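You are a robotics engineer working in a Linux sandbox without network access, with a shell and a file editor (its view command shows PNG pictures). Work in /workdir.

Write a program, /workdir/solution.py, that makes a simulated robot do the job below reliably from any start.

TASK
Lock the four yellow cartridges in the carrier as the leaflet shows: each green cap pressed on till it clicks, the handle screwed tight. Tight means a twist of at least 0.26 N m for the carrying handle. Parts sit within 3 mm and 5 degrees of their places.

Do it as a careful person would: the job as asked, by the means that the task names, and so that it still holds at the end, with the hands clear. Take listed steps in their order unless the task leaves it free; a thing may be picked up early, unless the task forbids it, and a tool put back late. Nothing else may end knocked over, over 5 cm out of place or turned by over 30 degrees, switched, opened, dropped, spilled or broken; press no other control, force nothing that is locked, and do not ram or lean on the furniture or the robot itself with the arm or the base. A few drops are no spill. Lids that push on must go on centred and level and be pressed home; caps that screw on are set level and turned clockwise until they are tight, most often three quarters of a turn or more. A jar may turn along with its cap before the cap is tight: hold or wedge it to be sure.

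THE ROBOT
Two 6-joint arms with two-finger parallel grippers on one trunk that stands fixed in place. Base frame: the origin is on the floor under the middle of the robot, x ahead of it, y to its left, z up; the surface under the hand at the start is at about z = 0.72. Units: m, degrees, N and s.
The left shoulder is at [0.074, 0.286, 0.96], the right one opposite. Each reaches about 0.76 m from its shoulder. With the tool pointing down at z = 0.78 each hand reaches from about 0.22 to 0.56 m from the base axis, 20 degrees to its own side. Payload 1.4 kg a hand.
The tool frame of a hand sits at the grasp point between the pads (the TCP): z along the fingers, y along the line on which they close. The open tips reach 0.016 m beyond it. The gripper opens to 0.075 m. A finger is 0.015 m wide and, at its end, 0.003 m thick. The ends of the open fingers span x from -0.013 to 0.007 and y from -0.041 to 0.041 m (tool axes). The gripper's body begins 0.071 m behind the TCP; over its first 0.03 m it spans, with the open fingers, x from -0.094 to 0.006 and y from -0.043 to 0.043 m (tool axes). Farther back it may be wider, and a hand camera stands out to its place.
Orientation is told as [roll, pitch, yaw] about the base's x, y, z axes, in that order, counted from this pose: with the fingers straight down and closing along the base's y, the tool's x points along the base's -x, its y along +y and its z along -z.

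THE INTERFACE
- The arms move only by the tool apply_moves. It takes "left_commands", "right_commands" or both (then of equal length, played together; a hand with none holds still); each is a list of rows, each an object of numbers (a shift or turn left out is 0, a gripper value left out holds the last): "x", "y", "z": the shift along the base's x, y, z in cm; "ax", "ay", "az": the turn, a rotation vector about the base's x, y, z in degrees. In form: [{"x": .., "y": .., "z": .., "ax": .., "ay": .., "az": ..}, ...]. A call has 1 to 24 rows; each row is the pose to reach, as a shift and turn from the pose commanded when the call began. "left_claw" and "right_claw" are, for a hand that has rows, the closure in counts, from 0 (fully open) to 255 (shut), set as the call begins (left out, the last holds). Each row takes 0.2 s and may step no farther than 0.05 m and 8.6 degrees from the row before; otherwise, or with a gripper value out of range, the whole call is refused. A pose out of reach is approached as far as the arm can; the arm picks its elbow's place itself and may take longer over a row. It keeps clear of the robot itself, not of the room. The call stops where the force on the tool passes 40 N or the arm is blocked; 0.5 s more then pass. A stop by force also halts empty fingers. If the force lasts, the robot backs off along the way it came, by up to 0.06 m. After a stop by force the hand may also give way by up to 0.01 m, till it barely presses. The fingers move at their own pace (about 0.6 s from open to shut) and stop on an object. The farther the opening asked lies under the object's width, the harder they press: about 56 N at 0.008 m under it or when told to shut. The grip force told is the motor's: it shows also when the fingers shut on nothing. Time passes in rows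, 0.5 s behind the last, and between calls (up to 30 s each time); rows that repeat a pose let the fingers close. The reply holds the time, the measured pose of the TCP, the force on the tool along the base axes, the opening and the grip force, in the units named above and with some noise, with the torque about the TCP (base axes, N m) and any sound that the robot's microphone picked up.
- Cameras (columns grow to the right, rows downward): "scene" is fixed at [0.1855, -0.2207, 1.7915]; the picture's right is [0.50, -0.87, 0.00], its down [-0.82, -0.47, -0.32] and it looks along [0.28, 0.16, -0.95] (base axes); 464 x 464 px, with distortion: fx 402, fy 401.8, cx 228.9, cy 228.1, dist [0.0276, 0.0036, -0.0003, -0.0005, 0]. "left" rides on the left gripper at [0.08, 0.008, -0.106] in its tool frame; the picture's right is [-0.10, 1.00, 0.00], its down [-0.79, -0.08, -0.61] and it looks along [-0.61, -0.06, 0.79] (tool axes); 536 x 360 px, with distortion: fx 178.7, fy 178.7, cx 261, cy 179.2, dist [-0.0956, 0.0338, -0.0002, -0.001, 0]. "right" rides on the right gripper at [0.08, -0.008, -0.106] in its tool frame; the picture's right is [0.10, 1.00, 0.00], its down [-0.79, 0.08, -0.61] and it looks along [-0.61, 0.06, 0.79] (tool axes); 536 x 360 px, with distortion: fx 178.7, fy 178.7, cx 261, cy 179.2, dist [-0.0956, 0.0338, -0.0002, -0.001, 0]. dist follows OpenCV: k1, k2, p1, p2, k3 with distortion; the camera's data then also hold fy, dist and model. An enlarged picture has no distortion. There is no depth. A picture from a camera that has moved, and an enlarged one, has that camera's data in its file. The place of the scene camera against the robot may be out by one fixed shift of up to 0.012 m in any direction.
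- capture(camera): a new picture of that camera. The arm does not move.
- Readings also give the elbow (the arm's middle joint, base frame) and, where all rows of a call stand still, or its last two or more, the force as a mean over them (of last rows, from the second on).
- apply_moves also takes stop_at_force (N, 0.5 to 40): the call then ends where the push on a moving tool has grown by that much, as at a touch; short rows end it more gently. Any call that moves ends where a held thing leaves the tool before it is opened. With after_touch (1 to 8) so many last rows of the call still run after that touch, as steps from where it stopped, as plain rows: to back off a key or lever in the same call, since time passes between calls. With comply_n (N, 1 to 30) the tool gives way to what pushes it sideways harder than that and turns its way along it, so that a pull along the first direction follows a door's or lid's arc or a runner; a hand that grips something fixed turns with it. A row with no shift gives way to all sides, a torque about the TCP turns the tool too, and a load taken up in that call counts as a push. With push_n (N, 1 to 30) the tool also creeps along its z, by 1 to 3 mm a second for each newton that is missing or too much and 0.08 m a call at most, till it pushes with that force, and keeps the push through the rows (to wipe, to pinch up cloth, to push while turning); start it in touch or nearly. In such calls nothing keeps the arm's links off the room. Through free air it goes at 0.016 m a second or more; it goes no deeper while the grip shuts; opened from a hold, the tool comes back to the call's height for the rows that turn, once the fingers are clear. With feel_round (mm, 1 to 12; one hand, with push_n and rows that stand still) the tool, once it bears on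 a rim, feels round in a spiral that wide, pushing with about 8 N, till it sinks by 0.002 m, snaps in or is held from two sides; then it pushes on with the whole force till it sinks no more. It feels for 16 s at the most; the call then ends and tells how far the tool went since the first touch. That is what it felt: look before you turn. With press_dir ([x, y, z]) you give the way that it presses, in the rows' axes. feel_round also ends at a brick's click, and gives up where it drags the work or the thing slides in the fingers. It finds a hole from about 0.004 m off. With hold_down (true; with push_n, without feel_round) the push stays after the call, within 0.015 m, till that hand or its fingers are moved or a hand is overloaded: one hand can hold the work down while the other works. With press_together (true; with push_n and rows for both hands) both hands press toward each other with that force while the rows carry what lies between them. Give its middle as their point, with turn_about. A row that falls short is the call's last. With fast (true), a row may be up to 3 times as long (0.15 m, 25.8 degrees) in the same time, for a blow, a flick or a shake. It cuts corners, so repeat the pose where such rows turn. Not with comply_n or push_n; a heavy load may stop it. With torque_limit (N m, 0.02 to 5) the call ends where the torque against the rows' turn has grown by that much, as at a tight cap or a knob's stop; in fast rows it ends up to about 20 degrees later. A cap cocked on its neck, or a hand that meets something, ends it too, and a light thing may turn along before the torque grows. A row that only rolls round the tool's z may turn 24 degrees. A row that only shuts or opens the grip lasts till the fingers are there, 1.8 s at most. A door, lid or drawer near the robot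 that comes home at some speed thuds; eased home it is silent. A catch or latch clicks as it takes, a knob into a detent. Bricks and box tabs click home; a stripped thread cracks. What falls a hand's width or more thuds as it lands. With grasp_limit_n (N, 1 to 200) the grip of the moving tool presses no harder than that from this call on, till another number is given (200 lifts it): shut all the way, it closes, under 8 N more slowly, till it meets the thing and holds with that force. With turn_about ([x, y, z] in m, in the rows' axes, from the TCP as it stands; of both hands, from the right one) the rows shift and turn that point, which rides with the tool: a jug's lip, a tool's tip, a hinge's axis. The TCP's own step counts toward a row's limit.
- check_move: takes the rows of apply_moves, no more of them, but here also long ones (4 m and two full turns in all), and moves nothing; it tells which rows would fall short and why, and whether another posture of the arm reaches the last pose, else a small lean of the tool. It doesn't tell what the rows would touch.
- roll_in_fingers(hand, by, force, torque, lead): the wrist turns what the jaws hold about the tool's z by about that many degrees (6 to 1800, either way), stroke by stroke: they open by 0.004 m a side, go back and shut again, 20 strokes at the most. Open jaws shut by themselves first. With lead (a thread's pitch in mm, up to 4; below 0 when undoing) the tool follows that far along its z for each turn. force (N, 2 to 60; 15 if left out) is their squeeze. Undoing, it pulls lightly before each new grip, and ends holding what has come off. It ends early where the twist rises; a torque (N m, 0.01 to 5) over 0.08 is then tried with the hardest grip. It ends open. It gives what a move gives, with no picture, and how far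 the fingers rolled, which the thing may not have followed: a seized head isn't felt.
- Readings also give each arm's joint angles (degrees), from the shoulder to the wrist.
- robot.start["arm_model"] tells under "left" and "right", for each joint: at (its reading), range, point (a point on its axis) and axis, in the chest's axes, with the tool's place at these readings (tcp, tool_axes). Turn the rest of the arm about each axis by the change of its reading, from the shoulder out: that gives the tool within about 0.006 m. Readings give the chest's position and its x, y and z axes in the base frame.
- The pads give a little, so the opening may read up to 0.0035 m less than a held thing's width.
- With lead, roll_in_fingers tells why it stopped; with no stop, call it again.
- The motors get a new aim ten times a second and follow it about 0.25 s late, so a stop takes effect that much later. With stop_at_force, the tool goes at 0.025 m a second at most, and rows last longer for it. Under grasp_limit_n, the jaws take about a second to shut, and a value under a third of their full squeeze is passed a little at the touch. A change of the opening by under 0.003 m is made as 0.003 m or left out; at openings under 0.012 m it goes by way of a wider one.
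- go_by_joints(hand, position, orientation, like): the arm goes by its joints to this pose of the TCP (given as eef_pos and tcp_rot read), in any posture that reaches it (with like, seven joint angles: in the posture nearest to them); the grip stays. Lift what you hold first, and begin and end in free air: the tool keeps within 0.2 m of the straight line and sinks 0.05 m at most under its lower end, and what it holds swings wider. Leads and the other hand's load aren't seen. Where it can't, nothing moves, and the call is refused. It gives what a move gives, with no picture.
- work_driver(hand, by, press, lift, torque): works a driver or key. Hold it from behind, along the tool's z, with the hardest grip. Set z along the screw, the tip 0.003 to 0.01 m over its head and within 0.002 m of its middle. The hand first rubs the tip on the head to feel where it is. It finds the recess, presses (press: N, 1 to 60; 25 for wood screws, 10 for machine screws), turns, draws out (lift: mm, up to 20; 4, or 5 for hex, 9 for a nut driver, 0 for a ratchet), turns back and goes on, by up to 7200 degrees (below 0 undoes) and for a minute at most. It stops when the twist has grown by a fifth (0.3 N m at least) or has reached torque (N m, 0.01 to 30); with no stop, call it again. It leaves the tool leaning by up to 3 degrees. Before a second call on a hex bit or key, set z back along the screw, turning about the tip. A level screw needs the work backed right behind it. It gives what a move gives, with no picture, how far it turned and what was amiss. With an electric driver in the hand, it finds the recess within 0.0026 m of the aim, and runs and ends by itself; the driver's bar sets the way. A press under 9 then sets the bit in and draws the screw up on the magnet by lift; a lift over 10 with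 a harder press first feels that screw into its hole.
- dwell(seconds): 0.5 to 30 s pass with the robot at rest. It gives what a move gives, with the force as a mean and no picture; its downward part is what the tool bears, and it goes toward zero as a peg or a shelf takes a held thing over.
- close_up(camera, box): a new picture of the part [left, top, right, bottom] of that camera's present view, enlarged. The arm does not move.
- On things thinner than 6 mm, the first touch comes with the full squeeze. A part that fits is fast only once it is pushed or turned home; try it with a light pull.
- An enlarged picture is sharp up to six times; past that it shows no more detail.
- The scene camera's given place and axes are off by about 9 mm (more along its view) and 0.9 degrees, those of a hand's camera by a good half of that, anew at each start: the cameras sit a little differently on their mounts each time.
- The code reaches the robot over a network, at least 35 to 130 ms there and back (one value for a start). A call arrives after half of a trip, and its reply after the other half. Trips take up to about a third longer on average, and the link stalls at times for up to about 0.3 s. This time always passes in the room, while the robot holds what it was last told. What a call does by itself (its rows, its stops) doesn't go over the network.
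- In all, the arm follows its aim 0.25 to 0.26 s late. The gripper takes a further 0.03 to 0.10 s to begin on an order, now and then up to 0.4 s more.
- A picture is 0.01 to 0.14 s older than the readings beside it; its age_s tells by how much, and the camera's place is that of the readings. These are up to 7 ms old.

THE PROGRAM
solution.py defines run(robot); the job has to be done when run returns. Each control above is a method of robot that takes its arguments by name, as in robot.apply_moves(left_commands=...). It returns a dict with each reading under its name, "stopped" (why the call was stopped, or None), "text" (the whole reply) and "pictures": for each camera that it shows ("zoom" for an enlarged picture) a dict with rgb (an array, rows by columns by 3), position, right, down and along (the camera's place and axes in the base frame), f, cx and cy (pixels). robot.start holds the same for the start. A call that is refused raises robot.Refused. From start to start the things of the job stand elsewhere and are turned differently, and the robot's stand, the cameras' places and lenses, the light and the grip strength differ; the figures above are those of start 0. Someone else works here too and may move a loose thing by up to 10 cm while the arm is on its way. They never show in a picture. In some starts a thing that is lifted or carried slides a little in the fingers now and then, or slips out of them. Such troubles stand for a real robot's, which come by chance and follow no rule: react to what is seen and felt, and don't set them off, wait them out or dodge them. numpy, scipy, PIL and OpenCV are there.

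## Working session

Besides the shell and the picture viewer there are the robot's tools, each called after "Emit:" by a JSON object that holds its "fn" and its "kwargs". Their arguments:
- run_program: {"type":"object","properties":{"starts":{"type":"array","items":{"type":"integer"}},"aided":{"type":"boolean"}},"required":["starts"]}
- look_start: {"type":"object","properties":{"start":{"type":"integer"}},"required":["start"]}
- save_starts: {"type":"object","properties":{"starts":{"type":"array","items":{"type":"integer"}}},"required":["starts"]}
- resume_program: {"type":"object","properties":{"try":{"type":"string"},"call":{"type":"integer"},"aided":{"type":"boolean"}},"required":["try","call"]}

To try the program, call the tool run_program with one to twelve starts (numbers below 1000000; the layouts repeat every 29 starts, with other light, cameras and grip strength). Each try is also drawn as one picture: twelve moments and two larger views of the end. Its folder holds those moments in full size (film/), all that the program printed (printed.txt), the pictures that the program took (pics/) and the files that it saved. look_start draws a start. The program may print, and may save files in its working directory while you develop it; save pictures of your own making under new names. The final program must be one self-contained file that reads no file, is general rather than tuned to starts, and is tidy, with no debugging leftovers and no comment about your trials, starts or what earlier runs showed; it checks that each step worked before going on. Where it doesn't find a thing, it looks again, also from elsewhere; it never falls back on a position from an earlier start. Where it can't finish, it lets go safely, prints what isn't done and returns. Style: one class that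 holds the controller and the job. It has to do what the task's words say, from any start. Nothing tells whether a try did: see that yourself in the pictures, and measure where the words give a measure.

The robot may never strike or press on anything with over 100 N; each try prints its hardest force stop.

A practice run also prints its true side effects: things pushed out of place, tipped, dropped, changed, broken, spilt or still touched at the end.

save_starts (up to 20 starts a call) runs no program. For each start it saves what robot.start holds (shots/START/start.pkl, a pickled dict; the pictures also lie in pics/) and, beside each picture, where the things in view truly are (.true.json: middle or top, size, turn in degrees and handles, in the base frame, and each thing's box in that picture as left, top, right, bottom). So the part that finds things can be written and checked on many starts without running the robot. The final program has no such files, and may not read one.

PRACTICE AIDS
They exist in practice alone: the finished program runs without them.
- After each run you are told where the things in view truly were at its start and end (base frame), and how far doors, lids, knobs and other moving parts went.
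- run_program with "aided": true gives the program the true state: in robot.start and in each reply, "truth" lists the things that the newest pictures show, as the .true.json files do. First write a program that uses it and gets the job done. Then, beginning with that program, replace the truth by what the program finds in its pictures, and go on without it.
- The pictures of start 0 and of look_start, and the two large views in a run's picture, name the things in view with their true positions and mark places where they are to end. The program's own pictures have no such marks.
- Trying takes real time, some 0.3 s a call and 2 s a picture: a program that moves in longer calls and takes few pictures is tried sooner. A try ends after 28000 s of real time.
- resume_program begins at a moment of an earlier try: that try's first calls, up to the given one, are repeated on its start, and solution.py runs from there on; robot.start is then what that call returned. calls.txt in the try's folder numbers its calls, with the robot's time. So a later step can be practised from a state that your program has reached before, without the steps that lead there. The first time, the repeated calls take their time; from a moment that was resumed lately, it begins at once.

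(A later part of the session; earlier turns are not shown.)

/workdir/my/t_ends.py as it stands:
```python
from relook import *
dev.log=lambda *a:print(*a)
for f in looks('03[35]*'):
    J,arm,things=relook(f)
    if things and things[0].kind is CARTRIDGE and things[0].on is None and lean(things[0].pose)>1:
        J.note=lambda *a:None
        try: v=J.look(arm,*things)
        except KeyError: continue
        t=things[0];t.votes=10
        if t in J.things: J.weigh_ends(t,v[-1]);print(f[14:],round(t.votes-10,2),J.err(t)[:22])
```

```bash
cd /workdir/my/src; cat 60_move.py
```

```text
    # ------------------------------------------------------------ keeping clear

    def obstacles(self, skip=()):
        blocks = self.body + self.furniture + [box for thing in self.lost for box in thing.zone]
        for thing in self.things:
            if thing not in skip and thing.on not in self.arms:
                pose = self.pose(thing)
                blocks += [Record(half=box.half, corner=box.corner, at=pose @ box.at) for box in thing.kind.blocks]
        return blocks

    def clearance(self, arm, joints, blocks, opening=None, laden=False, other=None):
        """Least gap to the blocks, the other arm and the arm itself for each row of joint angles."""
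        points, radii = self.balls(arm, joints, opening)
        beside, beside_radii = self.balls(self.other(arm), other)
        own = np.full(len(joints), np.inf)
        if laden and arm.held:
            skin = apply(self.true_links(arm, joints)[:, 6] @ arm.held.pose, arm.held.kind.skin)
            points, radii = np.concatenate([points, skin], 1), np.r_[radii, np.zeros(skin.shape[1])]
        few = np.flatnonzero((radii > 0.02) | (np.arange(len(radii)) % 4 == 0))
        gaps = cdist(points[:, few].reshape(-1, 3), beside[::2]) - beside_radii[::2]
        own = np.minimum(own, (gaps.min(1).reshape(len(joints), -1) - radii[few]).min(1) - 0.03)
        hand = few[few >= 12]
        gaps = norm(points[:, hand, None] - points[:, None, :4], axis=3).min(2) - radii[hand] - radii[0]
        least = np.minimum(np.minimum(own, gaps.min(1)), 0.06)
        x, y, z = (np.ascontiguousarray(points[..., i]) for i in range(3))
        for box in blocks:
            low, high = (box.at[:3, 3] + way * (np.abs(box.at[:3, :3]) @ box.half + 0.09) for way in (-1, 1))
            row, ball = np.nonzero((z < high[2]) & (x > low[0]) & (x < high[0]) & (y > low[1]) & (y < high[1]))
            if len(row):
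                np.minimum.at(least, row, block_distance(box, apply(inv(box.at), points[row, ball])) - radii[ball])
        return least

    def trunk_gap(self, arm, joints, opening):
        """How much nearer to its trunk the robot would let a hand come; it goes by its own readings."""
        balls = np.vstack([balls for _, balls in arm_lumps(arm.side, opening)[3:]])
        points = apply(self.commands(arm, joints), balls[:, :3])
        return (block_distance(self.body[0], apply(inv(self.body[0].at), points)) - balls[:, 3]).min(-1) - 5 * MM

    def room(self, arm, joints):
        return joint_room(joints - arm.errors[OFFSETS])

    def route(self, arm, goal, margin):
        """Corners in joint space of a way to the goal that keeps a margin, except near its ends. None if none is found.

        Two random trees grow from the ends, in turn by shifts of the tool and toward poses between the ends.
        """
        blocks, ends = self.obstacles(), np.array([self.true_joints(arm), goal])
        end_gaps, least_room = self.clearance(arm, ends, blocks, laden=True), min(0, self.room(arm, ends).min())

        def rays(starts, targets, longest=np.inf):
            """How far, as a share, each straight way is free."""
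            lengths = norm((targets - starts) * JOINT_LEVERS, axis=1) + 1e-9
            count = int(min(lengths.max(), longest) / 0.014) + 2
            shares = np.minimum(1, longest / lengths)[:, None] * np.arange(count + 1) / count
            joints = (starts[:, None] + shares[:, 1:, None] * (targets - starts)[:, None]).reshape(-1, 6)
            away = norm((joints[:, None] - ends) * JOINT_LEVERS, axis=2)
            wanted = np.minimum((end_gaps - 2 * MM + 3 * margin * away).min(1), margin)
            fine = (self.clearance(arm, joints, blocks, laden=True) > wanted) & (self.room(arm, joints) > least_room - DEG)
            return shares[np.arange(len(starts)), fine.reshape(len(starts), -1).cumprod(1).sum(1)]

        def shortened(way):
            corners = [0]
            while corners[-1] < len(way) - 1:
                here = corners[-1]
                later = np.arange(len(way) - 1, here, -1)
                corners.append(later[((rays(way[[here] * len(later)], way[later]) == 1) | (later == here + 1)).argmax()])
            return way[corners]

        nodes, parents, trees, tried = ends, [None, None], np.array([0, 1]), set()
        for _ in range(25):
            ours, theirs = np.flatnonzero(trees == 0), np.flatnonzero(trees == 1)
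            spans = cdist(nodes[ours] * JOINT_LEVERS, nodes[theirs] * JOINT_LEVERS)
            spans[[i in tried for i in ours]] += 0.3
            spans[:, [j in tried for j in theirs]] += 0.3
            pairs = np.unravel_index(np.argsort(spans, None)[:40:10], spans.shape)
            pairs = np.c_[ours[pairs[0]], theirs[pairs[1]]]
            tried.update(pairs.ravel())
            for way in pairs[rays(*nodes[pairs.T]) == 1].tolist():
                while parents[way[0]] is not None:
                    way.insert(0, parents[way[0]])
                while parents[way[-1]] is not None:
                    way.append(parents[way[-1]])
                return shortened(nodes[way])
            for tree, members in enumerate((ours, theirs)):
                stops = between(*self.true_links(arm, ends)[:, 6], self.random.uniform(0, 1, 12))
                stops = turn(Z, self.random.normal(0, 0.4, 12)) @ twist(self.random.normal(0, 0.15, (12, 6))) @ stops
                stops[:, :3, 3] = self.random.uniform([0.2, -0.35, 0.85], [0.6, 0.35, 1.25], (12, 3))
                targets = self.solve(arm, stops)
                starts = members[cdist(targets * JOINT_LEVERS, nodes[members] * JOINT_LEVERS).argmin(1)]
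                movers = np.r_[starts, starts[:4]]
                shifts = frame(self.random.normal([0, 0, 0.05], 0.05, (len(movers), 3)))
                targets = np.vstack([targets, self.solve(arm, shifts @ self.true_links(arm, nodes[movers])[:, 6])])
                starts = np.r_[starts, movers]
                steps = rays(nodes[starts], targets, 0.12)[:, None] * (targets - nodes[starts])
                grown = norm(steps * JOINT_LEVERS, axis=1) > 0.02
                nodes = np.vstack([nodes, (nodes[starts] + steps)[grown]])
                parents += list(starts[grown])
                trees = np.r_[trees, np.full(grown.sum(), tree)]
        return None

    # ------------------------------------------------------------ moving

    def loaded(self, arm, joints):
        """Joint angles to command so that the soft joints, under their load, come to these readings."""
        return joints - weight_torques(joints, [arm.load]) / JOINT_STIFFNESS

    def command(self, arm, joints):
        return arm.shoulder @ link_poses(self.loaded(arm, joints) + arm.lag)[..., 6, :, :]

    def bear(self, arm, force, place=None):
        """From the next move on, carry a weight at a place in the tool frame; below zero, press down there."""
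        arm.load = (6, arm.load[1] if place is None else place, force / 9.81)

    def commands(self, arm, joints):
        """Poses to command for true joint angles."""
        sag = arm.errors[SOFTNESS] * weight_torques(joints, LINK_MASSES + [arm.load])
        return self.command(arm, joints - arm.errors[OFFSETS] - sag)

    def send(self, arm, joints, **options):
        return self.play(arm, self.commands(arm, joints), **options)

    def play(self, arm, commands, touching=False, step=0.048, **options):
        """Move through commanded poses. A hand that touches something may be stopped; gives the reason."""
        poses, before = [], arm.aim
        for pose in commands:
            way = untwist(inv(before) @ pose)
            parts = int(max(norm(way[:3]) / (8.2 * DEG), norm(way[3:]) / step)) + 1
            poses += list(between(before, pose, np.arange(1, parts + 1) / parts))
            before = pose
        for poses in np.array_split(np.array(poses), (len(poses) + 23) // 24):
            shifts = (poses[:, :3, 3] - arm.aim[:3, 3]) * 100
            turns = untwist(poses @ inv(arm.aim))[:, :3] / DEG
            rows = [dict(zip(("x", "y", "z", "ax", "ay", "az"), row)) for row in np.c_[shifts, turns].tolist()]
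            self.read(self.robot.apply_moves(**{arm.name + "_commands": rows}, **options))
            stopped = self.reply["stopped"]
            arm.aim = arm.reading if stopped else poses[-1]
            self.check_hold(arm)
            if stopped and not touching:
                raise RuntimeError(f"the {arm.name} arm was {stopped}")
            if stopped:
                return stopped
        if not touching:
            arm.lag = (joints_for(inv(arm.shoulder) @ arm.aim) - self.loaded(arm, arm.joints)).clip(-MOST_LAG, MOST_LAG)
        return None

    def check_hold(self, arm):
        if arm.held and arm.opening < 0.5 * arm.width:
            thing, arm.held = arm.held, None
            self.lose(thing)
            self.bear(arm, 0)
            raise RuntimeError(f"the {thing.kind.name} slipped out of the fingers")

    def fingers(self, arm, opening):
        closure = round(255 * (1 - np.clip(opening / FULL_OPENING, 0, 1)))
        self.read(self.robot.apply_moves(**{arm.name + "_commands": [{"x": 0.0}], arm.name + "_claw": closure}))

    def glide(self, arm, goal, step=0.015, **options):
        """Go straight to a true pose of the tool."""
        start = self.tool(arm)
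        way = untwist(inv(start) @ goal)
        rows = int(max(norm(way[3:]), 0.25 * norm(way[:3])) / step) + 1
        return self.send(arm, self.solve(arm, between(start, goal, np.arange(1, rows + 1) / rows)), step=1.5 * step, **options)

    def settle(self, arm, goal, way=UP, within=0.7 * MM, tries=4):
        """Work the tool against the joints' friction onto the line through a pose along a way."""
        for _ in range(tries):
            miss = goal[:3, 3] - self.tool(arm)[:3, 3]
            if norm(np.cross(miss, way)) < within and abs(miss @ way) < 3 * within:
                break
            self.glide(arm, between(self.tool(arm), goal, 0.8))

    def travel(self, arm, goal):
        """Go to true joint angles on a free way, more slowly where it is narrow. False if there is none."""
        for margin in (0.022, 0.016, 0.01):
            corners = self.route(arm, goal, margin)
            if corners is not None:
                break
        else:
            return False
        line = np.vstack([np.linspace(a, b, int(norm((b - a) * JOINT_LEVERS) / 0.008) + 2)[1:]
                          for a, b in zip(corners, corners[1:])])
        line = np.vstack([corners[0], line])
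        tools = self.true_links(arm, line)[:, 6]
        steps = untwist(inv(tools[:-1]) @ tools[1:])
        lengths = np.maximum(norm(steps[:, 3:], axis=1), 0.33 * norm(steps[:, :3], axis=1))
        from_end = np.minimum(np.cumsum(lengths), np.cumsum(lengths[::-1])[::-1])
        gaps = self.clearance(arm, line[1:], self.obstacles(), laden=True)
        pace = np.clip(np.minimum(0.008 + 0.8 * gaps, 0.012 + 0.7 * from_end), 0.008, 0.035 if arm.held else 0.045)
        clock = np.r_[0, np.cumsum(lengths / pace)]
        ticks = np.linspace(0, clock[-1], int(clock[-1]) + 2)[1:]
        self.send(arm, np.column_stack([np.interp(ticks, clock, angles) for angles in line.T]))
        self.rebase(arm)
        return True

    def rebase(self, arm):
        """Reckon further commands from where a free arm has come to rest."""
        arm.lag = 0
        arm.aim = self.command(arm, arm.joints)

    def reach(self, arm, tool):
        return self.room(arm, self.solve(arm, tool)) > -3 * DEG and self.travel(arm, self.solve(arm, tool))

    def park(self, arm):
        return np.abs(arm.joints - PARKED).max() < 4 * DEG or self.travel(arm, self.true_joints(arm) - arm.joints + PARKED)
```

```bash
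cd /workdir/my/src; cat 70_hands.py
```

```text
    # ------------------------------------------------------------ looking again

    def matched(self, thing):
        """Share of the outlines of a thing and of what rides on it that matched last; NaN if too little showed."""
        shown = [other for other in self.things if thing in (other, other.on) and other.match is not None]
        total = sum(other.shown for other in shown)
        return sum(other.shown * other.match for other in shown) / total if total > 12 else np.nan

    def reconsider(self, thing, views, turns, shifts, pivot=None, aside=(0, 0)):
        """Fit a thing, with what rides on it, under more doubt. The new pose is kept only if it matches much better."""
        before, match = self.snapshot(), self.matched(thing)
        if match < (0.45 if thing.kind in SMALL else 0.8):
            paint = self.painted(thing, views[0])[0]
            thing.pose = shift(*aside) @ thing.pose
            self.doubt(thing, turns, shifts, pivot)
            for view in views:
                self.absorb(view, [other for other in self.things if thing in (other, other.on)])
            if not self.matched(thing) > max(match + 0.17, 0.55) or self.painted(thing, views[0])[0] < paint - 0.01:
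                self.restore(before)
            self.note("reconsider", thing, match)

    def gone(self, thing, view):
        return self.matched(thing) < 0.25 and self.painted(thing, view)[0] < 0.3

    def review(self, view):
        """Learn from a view. What it doesn't show at its place is sought in it anew, first nearby."""
        self.doubt(self.carrier, (0, 0, 0.2), (0.4, 0.4, 0))
        self.absorb(view, self.things)
        large = [thing for thing in self.things if thing.on is None and thing.kind not in SMALL]
        for thing in [thing for thing in large if self.matched(thing) < 0.4]:
            self.reconsider(thing, [view], (0, 0, 8), (15, 15, 0))
            if thing is not self.carrier and self.gone(thing, view):
                self.note("gone", thing)
                self.lose(thing)
        if self.gone(self.carrier, view):
            start = self.carrier.pose[:2, 3]
            for aside in 0.05 * ASIDES[1:]:
                self.reconsider(self.carrier, [view], (0, 0, 12), (20, 20, 0), aside=start + aside - self.carrier.pose[:2, 3])
        self.find_all([view])

    def enlarge(self, arm, things):
        """Learn from an enlarged view of some things. Gives it in a list, which is empty if they show large already."""
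        things = [thing for thing in things if thing in self.things]
        if not things:
            return []
        to_camera = inv(self.tool(arm) @ arm.view.mount @ twist(arm.errors[MOUNT]))
        points = np.vstack([apply(to_camera @ self.pose(thing), thing.kind.skin) for thing in things])
        size = np.array(arm.view.image.shape[1::-1])
        pixels = project(arm.view, points).clip(0, size)
        share = max(*(np.ptp(pixels, axis=0) + 24) / size, 0.275 * MM * arm.view.focal[0] / points[:, 2].mean(), 1 / 6)
        if share > 0.8:
            return []
        corner = np.clip((pixels.min(0) + pixels.max(0) - share * size) / 2, 0, (1 - share) * size)
        view, earlier = self.picture(arm, [*corner, *(corner + share * size)]), [thing.match for thing in self.things]
        self.absorb(view, self.things)
        for thing, match in zip(self.things, earlier):
            thing.match = match if thing.match is None else thing.match
        return [view]

    def weigh_ends(self, thing, view):
        """Vote on which end of a lying cartridge has the valve, which shows as rings while the bottom is smooth."""
        clear = self.uncovered(view, [other for other in self.things if other is not thing])
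        clear, light = cv2.erode(clear, np.ones((15, 15))), np.log(view.image.sum(2) + 30)
        for sign, pose in ((1, thing.pose), (-1, thing.pose @ END_FOR_END)):
            pose = inv(self.camera(view)[0]) @ pose
            points = apply(pose, VALVE)
            pixels, fine = project(view, points)[None], MM * view.focal[0] / norm(points[0])
            detail = np.abs(cv2.GaussianBlur(light, (0, 0), 0.3 * fine) - cv2.GaussianBlur(light, (0, 0), 2.5 * fine))
            seen = sample(clear, pixels, cv2.BORDER_CONSTANT)[0] * (cast([(pose, CARTRIDGE)], points)[0] > 0.99)
            self.note("ringed", seen, sample(detail, pixels)[0], fine)
            thing.votes += sign * np.mean(seen * (2 * ramp(sample(detail, pixels)[0], 0.03, 0.1) - 1))
        self.note("ends", thing, view, thing.votes)
        if thing.votes < 0:
            thing.votes = -thing.votes
            self.rest(thing, thing.pose @ END_FOR_END, 3)

    def look(self, arm, *things):
        """Look with a hand camera, and once more enlarged at the given things."""
        view = self.picture(arm)
        self.review(view)
        views = [view] + self.enlarge(arm, things)
        self.note("look", arm, things, views)
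        return views

    # ------------------------------------------------------------ choosing grasps

    def effort(self, arm, tools, thing, rise, width):
        """Cost of coming to, rising from and leaving each of these tool poses; infinite where it can't be done."""
        back = thing.kind.approach
        stages = np.stack([tools, rise @ tools, tools @ shift(z=-0.4 * back), tools @ shift(z=-back)], -3)
        joints = self.solve(arm, stages)
        room = self.room(arm, joints).min(-1)
        cost, near = np.full(room.shape, np.inf), room > -DEG
        if near.any():
            gaps = self.clearance(arm, joints[near].reshape(-1, 6), self.obstacles([thing]), opening_for(width), other=PARKED)
            gap = (gaps.reshape(-1, 4) - np.array([0, 2, 2, 5]) * MM).min(1)
            gap = np.minimum(gap, self.trunk_gap(arm, joints[near][:, ::2], opening_for(width)).min(1))
            strain = ramp(room[near], 20 * DEG, 0) ** 2 + 0.1 * (joints[near][:, 0, 4:] ** 2).sum(1)
            risk = 2 * ramp(gap, 18 * MM, 0) ** 2 + 12 * (ramp(gap, 4 * MM, -MM) + ramp(room[near], 2 * DEG, -DEG))
            cost[near] = np.where(gap > -MM, strain + risk, np.inf)
        return cost

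    def efforts(self, thing, place):
        """Table over arms, yaws and grasps of what it costs to hold a thing at a place."""
        kind = thing.kind
        tools = place.pose @ YAWS[:, None] @ kind.grasps
        usable = (kind.yaws | (place.period == 1))[:, None] & (tools[..., 2, 2] < 0.2)
        table = np.full((2,) + usable.shape, np.inf)
        for (row, arm), width in product(zip(table, self.arms), set(kind.widths)):
            some = usable & (kind.widths == width)
            row[some] = self.effort(arm, tools[some], thing, place.rise, width)
        lever = norm((tools[..., :3, 3] - apply(place.pose, kind.middle))[..., :2], axis=-1)
        return table + (kind.mass * lever / 0.01) ** 2

    def resting(self, kind, pose):
        """A place on the board or table. A part may be put there turned by any multiple of the period."""
        return Record(pose=pose, rise=LIFT, period=kind.period, seat=None)

    def canted(self, kind, seat, aside=(0, 0)):
        """Move that leans a part in its seat outward, and shifts it outward and sideways."""
        pose = self.carrier.pose @ shift(*seat[:3, 3]) @ turn(Z, np.arctan2(seat[1, 3], seat[0, 3]))
        return pose @ shift(*aside) @ turn(Y, kind.cant) @ inv(pose)

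    def seating(self, kind, seat):
        """A place on the carrier."""
        return Record(pose=self.carrier.pose @ seat, rise=shift(z=kind.hover) @ self.canted(kind, seat),
                      period=kind.period if kind is YOKE else 1, seat=seat)

    def stops(self, thing):
        """Free places on the board where a thing can be put down to be grasped anew."""
        kind = thing.kind
        blocks = [box for box in self.obstacles([thing]) if box.at[2, 3] + box.half[2] > BOARD_TOP + 5 * MM]
        spots = np.array(list(product(np.arange(0.26, 0.56, 0.02), np.arange(-0.4, 0.45, 0.02), [BOARD_TOP + 0.02])))
        gaps = np.min([block_distance(box, apply(inv(box.at), spots)) for box in blocks], 0)
        reach = norm(np.abs(spots[:, :2]) - [0.06, 0.3], axis=1)
        merit = np.minimum(gaps, 0.13) + np.minimum(self.inside_board(spots[:, :2]), 0.05) - 0.3 * np.abs(reach - 0.36)
        stops, rests, now = [], kind.rests, frame([0, 0, 0], self.pose(thing)[:3, :3])
        if kind is HANDLE and all(abs(lean(now) - lean(rest)) > 10 * DEG for rest in rests):  # propped up; it will settle
            rests = rests + [shift(*-apply(now, kind.middle)[0, :2], -apply(now, kind.skin)[:, 2].min()) @ now]
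        for side in (1, -1) * 3:
            spot = spots[(merit - (side * spots[:, 1] < 0)).argmax()]
            merit[norm(spots - spot, axis=1) < 0.1] = -1
            for rest in rests:
                for yaw in YAWS[:kind.period if lean(rest) % np.pi < DEG else None:3]:
                    pose = shift(*spot[:2], BOARD_TOP) @ yaw @ rest
                    skin = apply(pose, kind.skin)
                    if self.inside_board(spot[:2]) > np.ptp(skin[:, :2], axis=0).max() / 3 + 0.015 and all(
                            block_distance(box, apply(inv(box.at), skin)).min() > 0.015 for box in blocks):
                        stops.append(self.resting(kind, pose))
        return stops

    def plan(self, thing, goals, stops=(), direct=True):
        """The first leg of the cheapest way to bring a thing to one of the goals, perhaps by way of stops."""
        kind, places = thing.kind, [*goals, *stops]
        costs = np.where(kind.yaws[:, None], kind.costs, np.inf)
        tables = np.array([self.efforts(thing, place) for place in places])
        puts = np.array([np.min([np.roll(table, step, 1) for step in range(0, len(YAWS), place.period)], 0)
                         for table, place in zip(tables, places)])
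        left = np.r_[np.zeros(len(goals)), np.full(len(stops), np.inf)][:, None, None, None]
        for _ in range(3 if stops else 0):
            onward = tables[len(goals):] + costs + (puts + left).min(0)
            left[len(goals):] = 3 + onward.min((1, 2, 3), keepdims=True)
        left[:len(goals)] = 0 if direct else np.inf
        takes = self.efforts(thing, self.resting(kind, self.pose(thing))) + costs
        for arm, tool in self.failed:
            unlike = norm((self.pose(thing) @ YAWS[:, None] @ kind.grasps - tool) * [1, 1, 1, 10], axis=(2, 3))
            takes[self.arms.index(arm)] += 1.5 * ramp(unlike, 1.2, 0)
        total = takes + puts + left
        place, arm, yaw, grasp = np.unravel_index(total.argmin(), total.shape)
        return Record(thing=thing, goal=places[place], arm=self.arms[arm], grasp=YAWS[yaw] @ kind.grasps[grasp],
                      width=kind.widths[grasp], cost=total.min())

    # ------------------------------------------------------------ taking and putting

    def sees(self, thing):
        return (thing.match or 0) > 0.45

    def approach(self, arm, thing, grasp, width):
        """Bring the open fingers round a thing, looking at it on the way."""
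        kind = thing.kind
        self.park(self.other(arm))
        if abs(arm.opening - opening_for(width)) > 3 * MM:
            self.fingers(arm, opening_for(width))
        if not self.reach(arm, self.pose(thing) @ grasp @ shift(z=-kind.approach)):
            raise RuntimeError(f"no free way to the {kind.name}")
        planned = apply(self.pose(thing), np.outer([0, 1], kind.middle))
        for back in (0.4 * kind.approach, 0):
            if thing.on is None:
                self.doubt(thing, (0, 0, 2), (3, 3, 0))
            views = self.look(arm, thing)
            if thing.on is None and thing in self.things:
                self.reconsider(thing, views, (0, 0, 8), (12, 12, 0))
                often = sum(norm(tool[:3, 3] - planned[1]) < 0.08 for _, tool in self.failed) > 2
                if self.gone(thing, views[0]) or back and not often and not self.sees(thing):
                    self.lose(thing)
                elif kind is CARTRIDGE and lean(thing.pose) > 45 * DEG:
                    self.weigh_ends(thing, views[-1])
            moved = norm(apply(self.pose(thing), np.outer([0, 1], kind.middle)) - planned, axis=1).max()
            if thing in self.lost or moved > 0.012:
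                raise RuntimeError(f"the {kind.name} isn't where it was")
            goal = self.pose(thing) @ grasp @ shift(z=-back)
            self.glide(arm, goal, 0.012)
            self.settle(arm, goal, goal[:3, 2], 1.2 * MM)
        self.note("at grasp", arm, thing, goal)
        if norm((self.tool(arm) - goal)[:3, 3]) > 6 * MM:
            self.draw_back(arm, thing, arm.opening)
            raise RuntimeError(f"the hand doesn't get round the {kind.name}")

    def grip(self, arm, thing, grasp, width):
        """Close the fingers on a thing."""
        self.approach(arm, thing, grasp, width)
        off = untwist(inv(self.tool(arm)) @ self.pose(thing) @ grasp) * [0, 1, 0, 1, 0, 1]
        self.fingers(arm, 0)
        if abs(arm.opening + 1.5 * MM - width) > 4 * MM:
            self.draw_back(arm, thing, opening_for(width))
            self.lose(thing)
            raise RuntimeError(f"the fingers missed the {thing.kind.name}")
        arm.held, arm.width, arm.origin = thing, width, self.resting(thing.kind, self.pose(thing))
        self.believe(thing, arm, twist(off) @ inv(grasp), (0.5, 0.7, 0.5), (0.7, 0.4, 0.7), np.zeros(3))

    def take(self, plan):
        """Grasp a thing and lift it."""
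        arm = plan.arm
        self.note("plan", plan)
        self.failed.append((arm, self.pose(plan.thing) @ plan.grasp))  # until the thing is up
        self.grip(arm, plan.thing, plan.grasp, plan.width)
        self.hold_up(arm)
        self.glide(arm, shift(z=0.04) @ self.tool(arm), 0.01)
        self.failed.pop()
        self.inspect(arm)

    def inspect(self, arm):
        """See how the held thing sits in the fingers. If its outline fits badly, it may have slid."""
        turns, shifts = np.array([0.1, 2, 0.1]), np.array([2, 0.1, 2])
        self.doubt(arm.held, 0.15 * turns, 0.15 * shifts, np.zeros(3))
        views = self.look(arm, arm.held)
        for scale in (1.5, 5, 12):
            self.reconsider(arm.held, views, scale * turns, scale * shifts, np.zeros(3))

    def carry(self, arm, goal):
        """Bring the held thing over a goal; gives the turn about the thing's axis that suits the arm there."""
        thing = arm.held
        turns = turn(Z, np.arange(0, 360, 5 if goal.period == 1 else 10 * goal.period) * DEG)
        costs = self.effort(arm, self.over(arm, goal.pose @ turns), thing, goal.rise, arm.width)
        for i in np.argsort(costs)[:3]:
            if np.isfinite(costs[i]) and self.reach(arm, goal.rise @ self.over(arm, goal.pose @ turns[i])):
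                self.inspect(arm)
                return turns[i]
        return None

    def over(self, arm, seat, height=0):
        """Pose of the tool that holds its thing at a height over a seat."""
        return shift(z=height) @ seat @ inv(arm.held.pose)

    def height(self, arm, seat):
        return (self.pose(arm.held) - seat)[2, 3]

    def lean_on(self, arm, force):
        """From the next move on, set the held thing's weight down and press it down with a force."""
        self.bear(arm, -force, arm.held.pose[:3, 3])

    def hold_up(self, arm):
        self.bear(arm, 9.81 * arm.held.kind.mass, apply(arm.held.pose, arm.held.kind.middle)[0])

    def descend(self, arm, seat, depth=-3 * MM):
        """Lower the held thing to a height over a seat, with a light push where it lags. False if it catches."""
        while (before := self.height(arm, seat)) > depth:
            self.hold_up(arm)
            self.glide(arm, self.over(arm, seat, max(before - 7 * MM, -3 * MM)), 0.003, touching=True)
            self.note("sink", arm, seat)
            if self.height(arm, seat) > max(before - 2 * MM, depth):
                self.lean_on(arm, 2.5)
                self.glide(arm, self.over(arm, seat, self.height(arm, seat)), 0.003, touching=True)
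                self.note("sunk", arm, seat)
                if self.height(arm, seat) > max(before - 2.5 * MM, depth):
                    return False
        return True

    def lift_off(self, arm, seat):
        """Lift the held thing clear of a seat. False if it sticks there."""
        kind = arm.held.kind
        self.hold_up(arm)
        tool = shift(z=kind.hover - self.height(arm, seat)) @ self.tool(arm)
        for more in (0, 12 * MM):
            self.glide(arm, shift(z=more) @ tool, 0.005, touching=True)
            if self.height(arm, seat) > kind.entry + 3 * MM:
                self.rebase(arm)
                break
        return self.height(arm, seat) > kind.entry

    def press(self, arm, seat, force):
        """Press the held thing into a seat for a moment. The force is off again before the robot takes itself for blocked."""
        commands = []
        for share in np.interp(np.arange(1, 18), [0, 7, 10, 17], [0, 1, 1, 0]):
            self.lean_on(arm, share * force)
            commands.append(self.commands(arm, self.solve(arm, self.over(arm, seat))))
        if "blocked" in (self.play(arm, commands, touching=True) or ""):
            self.lean_on(arm, 0.1 * force)  # the robot now aims at the reading of the bent arm, which still presses
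            self.rebase(arm)
        self.note("press", arm, seat)

    def confirm(self, arm, seat, count):
        """Make sure that the held thing has found its way in: a cap must click, a cartridge set upright sink on."""
        if arm.held.kind is CAP:
            self.settle(arm, self.over(arm, seat, MM), tries=7)
            self.note("sunk", arm, seat)
            self.press(arm, seat, min(23 + 1.5 * count, 33))
            return self.clicked
        if arm.held.kind is CARTRIDGE:
            self.hold_up(arm)
            self.glide(arm, self.over(arm, seat, self.height(arm, seat) - 3 * MM), 0.004, touching=True)
            self.note("sink", arm, seat)
            return self.descend(arm, seat, 17 * MM)
        return True

    def sink(self, arm, seat):
        """Lower the held thing onto a seat again and again, each time where the way in is likeliest, until it is in."""
        kind, too_high = arm.held.kind, 0
        prior, unfelt, drift = np.exp(-(SPOTS ** 2).sum(1) / 2 / (2 * kind.play) ** 2), np.ones(len(SPOTS)), np.zeros(2)
        for count in range(kind.pecks * kind.rounds):
            aside, pose = SPOTS[(prior * unfelt).argmax()], self.carrier.pose @ seat
            spot = shift(*aside - drift) @ pose
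            spots = [self.canted(kind, seat, nudge) @ spot for nudge in NUDGES] if kind.cant else [spot]
            self.glide(arm, self.over(arm, spots[0], kind.entry + 6 * MM), 0.004)
            self.settle(arm, self.over(arm, spots[0], kind.entry + 4 * MM))
            if any(self.descend(arm, nudged, kind.entered) for nudged in spots) and self.confirm(arm, spot, count):
                return
            *miss, height = (self.pose(arm.held) - spots[-1])[:3, 3]
            touched = aside - drift + miss
            self.note("peck", aside, touched, height)
            unfelt *= 1 - 0.9 * np.exp(-((SPOTS - touched) ** 2).sum(1) / 2 / kind.play ** 2)
            drift += 0.4 * (miss - drift)
            if not self.lift_off(arm, pose) and self.height(arm, pose) < kind.entered:
                return
            if height > kind.entry + 5 * MM or (count + 1) % kind.pecks == 0:
                self.doubt(self.carrier, (0, 0, 1), (2, 2, 0))
                self.inspect(arm)
                unfelt **= 0.5
                too_high += height > kind.entry + 5 * MM
                if too_high > 2:
                    break
        raise RuntimeError(f"the {kind.name} doesn't go into its seat")

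    def draw_back(self, arm, thing, opening):
        tool = self.tool(arm)
        self.fingers(arm, opening)
        self.glide(arm, tool @ shift(z=-thing.kind.approach), 0.012)

    def let_go(self, arm):
        """Take the load off the hand, open it, draw back and look at the thing."""
        thing, arm.held = arm.held, None
        self.bear(arm, 0)
        self.glide(arm, self.tool(arm), 0.008, touching=True)
        self.draw_back(arm, thing, arm.width + 0.014)
        return self.look(arm, thing)

    def put_down(self, arm, stop):
        """Set the held thing down on the board. False if the arm can't bring it there."""
        thing, spin = arm.held, self.carry(arm, stop)
        if spin is None:
            return False
        self.glide(arm, self.over(arm, stop.pose @ spin, 7 * MM), 0.006)
        self.descend(arm, stop.pose @ spin)
        self.rest(thing, stop.pose @ spin, 3)
        views = self.let_go(arm)
        if thing in self.things:
            self.reconsider(thing, views, (0, 0, 8), (12, 12, 0))
        if not self.sees(thing):
            self.lose(thing)
        return True
```

```bash
cd /workdir/my/src; cat 80_job.py
```

```text
    # ------------------------------------------------------------ finding everything

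    def survey(self):
        """Look over the table from above, find the parts and note what stands around them."""
        for arm in self.arms:
            self.balance_white(self.picture(arm))
            self.send(arm, self.true_joints(arm) + np.outer([0.3, 0.6, 1], [0, -5, -3, -6, 0, 0]) * DEG)
        self.furniture.append(block(600, 50, 0, 2000, at=shift(0.4, -0.52)))
        views = []
        for arm in self.arms:
            for joints in OUTLOOKS:
                views += self.view_from(arm, joints * [arm.side, 1, 1, 1, arm.side, arm.side])
        if not self.find_carrier(views):
            for view in self.further_views(np.array([0.43, 0])):
                views.append(view)
                if self.find_carrier([view]):
                    break
            else:
                raise RuntimeError("the carrier can't be seen")
        self.board = self.carrier.pose @ shift(*BOARD_MIDDLE)
        self.find_all(views)
        self.refit(views)
        self.board = self.carrier.pose @ shift(*BOARD_MIDDLE)
        self.furnish()

    def tell_ends(self, thing):
        """Look from close by which end of a lying cartridge is its top."""
        for view in islice(self.further_views(self.middle(thing)[:2]), 5):
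            self.absorb(view, self.things)
            self.weigh_ends(thing, [view, *self.enlarge(view.arm, [thing])][-1])
            if thing.votes > 0.7:
                break
        thing.told = True

    def furnish(self, daring=0):
        """Note what stands around the board. With daring, the ample room kept for the leaflet is cut down."""
        self.furniture = [Record(half=box.half, corner=box.corner, at=self.board @ box.at) for box in SURROUNDINGS]
        self.furniture[-1].at = shift(0.012 * daring, -0.022 * daring) @ self.furniture[-1].at

    def view_from(self, arm, joints):
        """A list with the view from these joint angles; empty if the arm can't get there."""
        return [self.picture(arm)] if self.park(self.other(arm)) and self.travel(arm, joints) else []

    def further_views(self, centre):
        """Views of a spot on the table from several sides, then of other spots, the nearest first."""
        spots = np.array(list(product((0.28, 0.48, 0.66), (-0.38, -0.13, 0.13, 0.38))))
        ways = pointing(*np.array(list(product(range(-120, 121, 20), range(0, 61, 15)))).T * DEG)
        used = np.zeros((1, 3))
        for spot in [centre] * 3 + list(spots[np.argsort(norm(spots - centre, axis=1))]):
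            tools = shift(*spot, BOARD_TOP) @ ways @ shift(-0.02, 0, -np.array([[0.24], [0.3], [0.38]]))
            tools = tools[tools[..., 2, 3] > 0.95]
            merits = []
            for arm in self.arms:
                joints = self.solve(arm, tools)
                fine = (self.room(arm, joints) > 0) & (self.clearance(arm, joints, self.obstacles(), other=PARKED) > 0.02)
                new = np.minimum(cdist(tools[:, :3, 3], used).min(1), 0.15)
                merits.append(np.where(fine, 2 * new - norm(tools[:, :3, 3] - [*spot, BOARD_TOP], axis=1), -np.inf))
            side, best = np.unravel_index(np.argmax(merits), np.shape(merits))
            if np.isfinite(merits[side][best]):
                used = np.vstack([used, tools[best, :3, 3]])
                yield from self.view_from(self.arms[side], self.solve(self.arms[side], tools[best]))

    def search(self):
        """Look from more and more places until no part is lost."""
        zones = [box.at[:2, 3] for thing in self.lost for box in thing.zone]
        views = []
        for view in self.further_views(zones[0] if zones else self.board[:2, 3]):
            self.review(view)
            views.append(view)
            self.find_all(views[-3:])
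            self.note("search", view)
            if not self.lost:
                break
        for thing in self.lost:
            thing.zone = []

    # ------------------------------------------------------------ the steps of the leaflet

    def of_kind(self, kind):
        return [thing for thing in self.things if thing.kind is kind]

    def loose(self, kind):
        return [thing for thing in self.of_kind(kind) if thing.seat is None]

    def free_seats(self, kind):
        return [seat for seat in kind.seats if all(thing.seat is not seat for thing in self.of_kind(kind))]

    def grasp_cost(self, thing):
        return (self.efforts(thing, self.resting(thing.kind, self.pose(thing))) + thing.kind.costs).min()

    def clear_the_way(self):
        """Move small parts away from the carrier that the hands can get at now, but hardly once it is full."""
        for thing in self.loose(CAP) + self.loose(HANDLE):
            if thing in self.things and norm((self.pose(thing) - self.carrier.pose)[:2, 3]) < 0.25:
                self.furnish(daring=2)
                now, things = self.grasp_cost(thing), self.things
                self.things = [other for other in things if other.kind is CAP or other is thing]
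                self.furniture += [block(81, 81, 0, 30, 35, self.carrier.pose), block(75, 75, 0, 200, 20, self.carrier.pose)]
                later, self.things = self.grasp_cost(thing), things
                self.furnish()
                if later > max(3.5, now + 0.5):
                    plan = self.best_plan([thing], [self.seating(thing.kind, thing.kind.seats[-1])], direct=False)
                    if plan:
                        self.take(plan)
                        self.set_aside(plan.arm, plan.goal)

    def set_aside(self, arm, *wanted):
        if not any(self.put_down(arm, stop) for stop in [*wanted, *self.stops(arm.held), arm.origin]):
            raise RuntimeError(f"no place to set the {arm.held.kind.name} down")

    def best_plan(self, things, goals, direct=True):
        """The best first leg for bringing one of the things to one of the goals, more daring only if need be."""
        for daring in range(4):
            self.furnish(daring)
            plans = [self.plan(thing, goals) for thing in things if direct]
            if all(plan.cost > 7 for plan in plans):
                plans += [self.plan(thing, goals, self.stops(thing), direct) for thing in things]
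            plan = min(plans, key=lambda plan: plan.cost)
            if plan.cost < (np.inf if daring == 3 else 22):
                return plan
        self.furnish()
        return None

    def choose(self, kind, goals):
        """A plan for one of the loose parts of a kind."""
        for thing in self.loose(CARTRIDGE):
            if lean(thing.pose) > 45 * DEG and not thing.told:
                self.tell_ends(thing)
        plan = self.loose(kind) and self.best_plan(self.loose(kind), goals)
        if not plan:
            for thing in self.loose(kind):
                self.lose(thing)
            raise RuntimeError(f"no {kind.name} can be seen and grasped")
        return plan

    def fetch(self, kind, seats):
        """Bring a loose part over one of the seats, grasping it anew on the way if need be."""
        for _ in range(4):
            if self.lost:
                self.search()
            goals = [self.seating(kind, seat) for seat in seats]
            plan = self.choose(kind, goals)
            self.take(plan)
            if plan.goal.seat is None:
                self.set_aside(plan.arm, plan.goal)
                continue
            self.doubt(self.carrier, (0, 0, 0.5), (1, 1, 0))
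            for goal in [plan.goal] + [goal for goal in goals if goal is not plan.goal]:
                spin = self.carry(plan.arm, goal)
                if spin is not None:
                    return plan.arm, goal.seat, spin
            self.set_aside(plan.arm)
        raise RuntimeError(f"the {kind.name} can't be brought to its seat")

    def fit(self, kind, seats):
        """Put one more part of a kind into one of the seats, and see that it sits there."""
        arm, seat, spin = self.fetch(kind, seats)
        if self.gone(self.carrier, arm.view):
            raise RuntimeError("the carrier isn't where it was")
        thing, grasp, self.clicked, self.screwed = arm.held, inv(arm.held.pose), False, 0
        self.sink(arm, seat @ spin)
        views = self.push_home(arm, seat @ spin)
        if kind is CARTRIDGE and (thing.pose - seat)[2, 3] > 5 * MM:
            self.grip(arm, thing, grasp, arm.width)
            views = self.push_home(arm, seat @ spin)
        if not self.sees(thing) and self.painted(thing, views[0])[0] < 0.6:
            self.lose(thing)
            raise RuntimeError(f"the {kind.name} didn't stay in its seat")
        self.believe(thing, self.carrier, seat @ turn(Z, heading(thing.pose)), (0.3, 0.3, 1), (0.7, 0.7, 0.4))
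        thing.seat = seat
        self.note("seated", thing)

    def push_home(self, arm, seat):
        """Bring the held thing, which has entered its seat, all the way down and let go of it. Gives views of it."""
        thing, pose = arm.held, self.carrier.pose @ seat
        if thing.kind is not CAP:
            self.descend(arm, pose)
        if thing.kind is CARTRIDGE or thing.kind is YOKE and self.height(arm, pose) > 3 * MM:
            down = 0
            for force in (10, 16, 22, 28, 34):
                self.press(arm, pose, force)
                down += self.height(arm, pose) < 5.5 * MM
                if down == 2:
                    break
        self.doubt(self.carrier, (0, 0, 1), (2, 2, 0))
        self.believe(thing, self.carrier, seat, (0.5, 0.5, 3), (0.7, 0.7, 1))
        views = self.let_go(arm)
        self.reconsider(thing, views, (2, 2, 3), (1, 1, 6))
        return views

    def round_handle(self, handle, headings, tilt):
        """Poses of the tool at the handle's bar, with the fingers tilted toward these headings."""
        return shift(*(self.pose(handle) @ BAR)[:3, 3]) @ pointing(headings, tilt) @ shift(z=-7 * MM)

    def choose_sweep(self, handle):
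        """The arm, tilt and last heading that best allow quarter turns of the handle, and a bit more."""
        headings, sweeps = np.arange(-150, 151, 5) * DEG, []
        for arm, tilt in product(self.arms, np.array([40, 50, 60, 70]) * DEG):
            costs = self.effort(arm, self.round_handle(handle, headings, tilt), handle, EYE, FULL_OPENING)
            sweeps += [(costs[i:i + 24].mean() + 0.1 * tilt, arm, tilt, headings[i + 5]) for i in range(len(costs) - 23)]
        cost, *sweep = min(sweeps, key=lambda sweep: sweep[0])
        if cost == np.inf:
            raise RuntimeError("no arm can turn the handle")
        return sweep

    def swing(self, arm, handle, tilt, end, pace, **options):
        """Swing the hand round the stud to a heading. Gives the reason if it is stopped."""
        start = bearing(self.tool(arm))
        headings = np.linspace(start, end, int(abs(end - start) / pace) + 2)[1:]
        return self.send(arm, self.solve(arm, self.round_handle(handle, headings, tilt)), **options)

    def tighten(self, arm, handle, tilt):
        """The last twist, made while pressing down so that the carrier doesn't turn along. True if it is tight."""
        axis = (inv(self.tool(arm)) @ self.pose(handle))[:3, 3]
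        self.bear(arm, -1, axis)
        give = norm((self.command(arm, arm.joints) - arm.reading)[:3, 3])
        self.bear(arm, -min(10, 0.065 / give), axis)  # with more give the robot would stop as if blocked
        tight = False
        if not self.swing(arm, handle, tilt, bearing(self.tool(arm)), DEG, touching=True, step=0.008):
            stopped = self.swing(arm, handle, tilt, bearing(self.tool(arm)) - 22 * DEG, DEG,
                                 touching=True, torque_limit=TIGHT_TORQUE)
            tight = "torque" in (stopped or "") or self.reply[arm.name + "_wrist_torque"][2] > TIGHT_TORQUE
            self.note("tighten", arm, handle, stopped)
        self.bear(arm, 0)
        self.swing(arm, handle, tilt, bearing(self.tool(arm)), DEG, touching=True, step=0.02)
        return tight

    def screw_tight(self, handle):
        """Screw the handle down by quarter turns, holding its bar by the ends and by the sides in turn."""
        arm, tilt, end = self.choose_sweep(handle)
        jams = 0
        for stroke in range(30):
            start = end + 5 * DEG + (heading(self.pose(handle)) - end - 5 * DEG) % (90 * DEG)
            if stroke == 0:
                self.approach(arm, handle, inv(self.pose(handle)) @ self.round_handle(handle, start, tilt), FULL_OPENING)
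            else:
                self.swing(arm, handle, tilt, start, 7.5 * DEG)
                self.doubt(self.carrier, (0, 0, 1), (1, 1, 0))
                self.look(arm)
                goal = self.round_handle(handle, start, tilt)
                self.settle(arm, goal, goal[:3, 2], MM)
            self.fingers(arm, 0)
            start, gripped = bearing(self.tool(arm)), 14 * MM < arm.opening < 62 * MM
            stopped = gripped and self.swing(arm, handle, tilt, end, 5 * DEG, touching=True, torque_limit=SNUG_TORQUE)
            if stopped and self.screwed > 0.7 * THREAD_LENGTH:
                self.tight = self.tighten(arm, handle, tilt)
            self.note("stroke", arm, handle, stopped)
            now = bearing(self.tool(arm))
            self.screwed = min(THREAD_LENGTH, self.screwed + THREAD_PITCH * (start - now) / (360 * DEG))
            bar = now + round((heading(self.pose(handle)) - start) / (90 * DEG)) * 90 * DEG - heading(self.carrier.pose)
            self.believe(handle, self.carrier, handle.seat @ shift(z=-self.screwed) @ turn(Z, bar), (0.2, 0.2, 3), (0.2, 0.2, 1))
            jams += bool(stopped)
            if self.tight or jams > 3 or not gripped:
                break
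            self.fingers(arm, FULL_OPENING)
        self.draw_back(arm, handle, FULL_OPENING)
        self.look(arm, handle)
        if not gripped:
            self.lose(handle)
        if not self.tight:
            raise RuntimeError("the handle doesn't get tight")

    # ------------------------------------------------------------ the whole job

    def work(self):
        """Do whatever the leaflet still asks for, in its order."""
        if self.board is None:
            self.survey()
        for kind in LEAFLET:
            while self.free_seats(kind):
                if self.lost:
                    self.search()
                seats = self.free_seats(kind)
                if kind is CARTRIDGE:
                    self.clear_the_way()
                    seats = [seat for seat in seats if seat[0, 3] == seats[0][0, 3]]  # the far pockets first
                self.fit(kind, seats)
        self.screw_tight(*self.of_kind(HANDLE))

    def recover(self):
        """After a setback, get the hands free and look again."""
        for arm in self.arms:
            if arm.held:
                self.hold_up(arm)
                self.glide(arm, shift(z=arm.held.kind.hover) @ self.tool(arm), 0.008, touching=True)
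                self.inspect(arm)
                self.set_aside(arm)
            elif self.board is not None and np.abs(arm.joints - PARKED).max() > 4 * DEG:
                self.bear(arm, 0)
                self.look(arm)

    def undone(self):
        missing = [f"{len(self.free_seats(kind))} x {kind.name} not fitted" for kind in LEAFLET if self.free_seats(kind)]
        return missing + ([] if self.tight else ["handle not tight"])

    def attempt(self, *steps):
        try:
            for step in steps:
                step()
        except (RuntimeError, self.robot.Refused) as setback:
            print("Setback:", setback)
            self.note("setback")
            return False
        return True

    def finish(self):
        """Get the hands clear. A thing that is still held is set down on what lies below it."""
        for arm in self.arms:
            if arm.held:
                pose = self.pose(arm.held)
                self.descend(arm, shift(z=TABLE_TOP - apply(pose, arm.held.kind.skin)[:, 2].min()) @ pose)
                self.lose(arm.held)
                self.let_go(arm)
            self.park(arm)

    def run(self):
        if not (self.attempt(self.work) or any(self.attempt(self.recover, self.work) for _ in range(MOST_SETBACKS))):
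            self.attempt(self.recover)
        self.attempt(self.finish)
        print("Not done: " + ", ".join(self.undone()) if self.undone() else "Done: all parts fitted, handle tight.")


def run(robot):
    CarrierJob(robot).run()
```

```bash
cd /workdir/my; export OMP_NUM_THREADS=1; cat relook.py; sed -i 's/        J.note=lambda \*a:None/        J.keep_looks=False;type(J).note=lambda *a:None/' t_ends.py; timeout 500 python3 t_ends.py 2>&1 | tail -60
```

```text
"""replay saved looks offline"""
from dev import *
import dev,io,glob
def relook(path,quiet=True):
    st,armname,idx,shots,truth=pickle.load(open(path,'rb'))
    shots=[{k:{**p,'rgb':cv2.imdecode(p['rgb'],1)} for k,p in x.items()} for x in shots]
    J=offline(io.BytesIO(st));J.keep_looks=False;J.pics=False;J.reply={'time':0}
    for t in J.things+J.lost:
        for k,v in dict(told=False,votes=0).items(): t.__dict__.setdefault(k,v)
    def close_up(**k):
        if len(shots)<2: raise KeyError
        return {'pictures':shots[1]}
    J.robot=Record(truth=truth,calls=J.at,capture=lambda **k:{'pictures':shots[0]},close_up=close_up)
    arm=J.arms[armname=='right'];things=[(J.things+J.lost)[i] for i in idx]
    return J,arm,things
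def looks(pat): return sorted(glob.glob(f'/workdir/runs/{pat}/look*.pkl'))
if __name__=='__main__':
    dev.log=lambda *a:print(*a)
    for n in sys.argv[2:]:
        J,arm,things=relook(f'/workdir/runs/{sys.argv[1]}/look{int(n):04d}.pkl');J.look(arm,*things)
033_start3/look0168.pkl 0.03 err[ 1.5  0.6 -0.6] tr
033_start3/look0171.pkl 0.0 err[ 1.4  0.5 -0.6] tr
033_start3/look0189.pkl 0.05 err[ 0.1  1.3 -0. ] tr
033_start3/look0192.pkl 0.07 err[ 0.3  1.7 -0. ] tr
033_start3/look0196.pkl 0.05 err[ 1.3  1.  -0.1] tr
033_start4/look0116.pkl 0.2 err[ 2.1 -1.4  0. ] tr
033_start4/look0121.pkl 0.36 err[ 2.1 -1.3  0.1] tr
033_start4/look0143.pkl 0.59 err[ 0.3  0.3 -0.2] tr
033_start4/look0175.pkl 0.01 err[ 1.9 -0.3 -0.4] tr
033_start4/look0179.pkl 0.01 err[ 1.6 -0.1 -0.2] tr
033_start4/look0204.pkl 0.65 err[0.3 0.5 0.2] true[
033_start4/look0213.pkl 0.41 err[ 0.8 -2.1  0.1] tr
033_start4/look0231.pkl 0.72 err[ 2.  -1.7 -0.1] tr
033_start4/look0236.pkl 0.75 err[ 1.5  3.9 -0. ] tr
033_start4/look0254.pkl 0.55 err[ 1.7  0.5 -0. ] tr
033_start4/look0257.pkl 0.08 err[-0.2 -0.1 -0. ] tr
033_start4/look0260.pkl 0.06 err[ 0.7 -1.5 -0.1] tr
035_start0/look0165.pkl -0.28 err[-30.6   4.   -1.5]
035_start0/look0169.pkl -0.36 err[-30.7   1.7  -1.5]
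035_start0/look0317.pkl 0.49 err[-1.3  3.  -1.4] tr
035_start0/look0320.pkl 0.47 err[-1.   1.8 -1.4] tr
```

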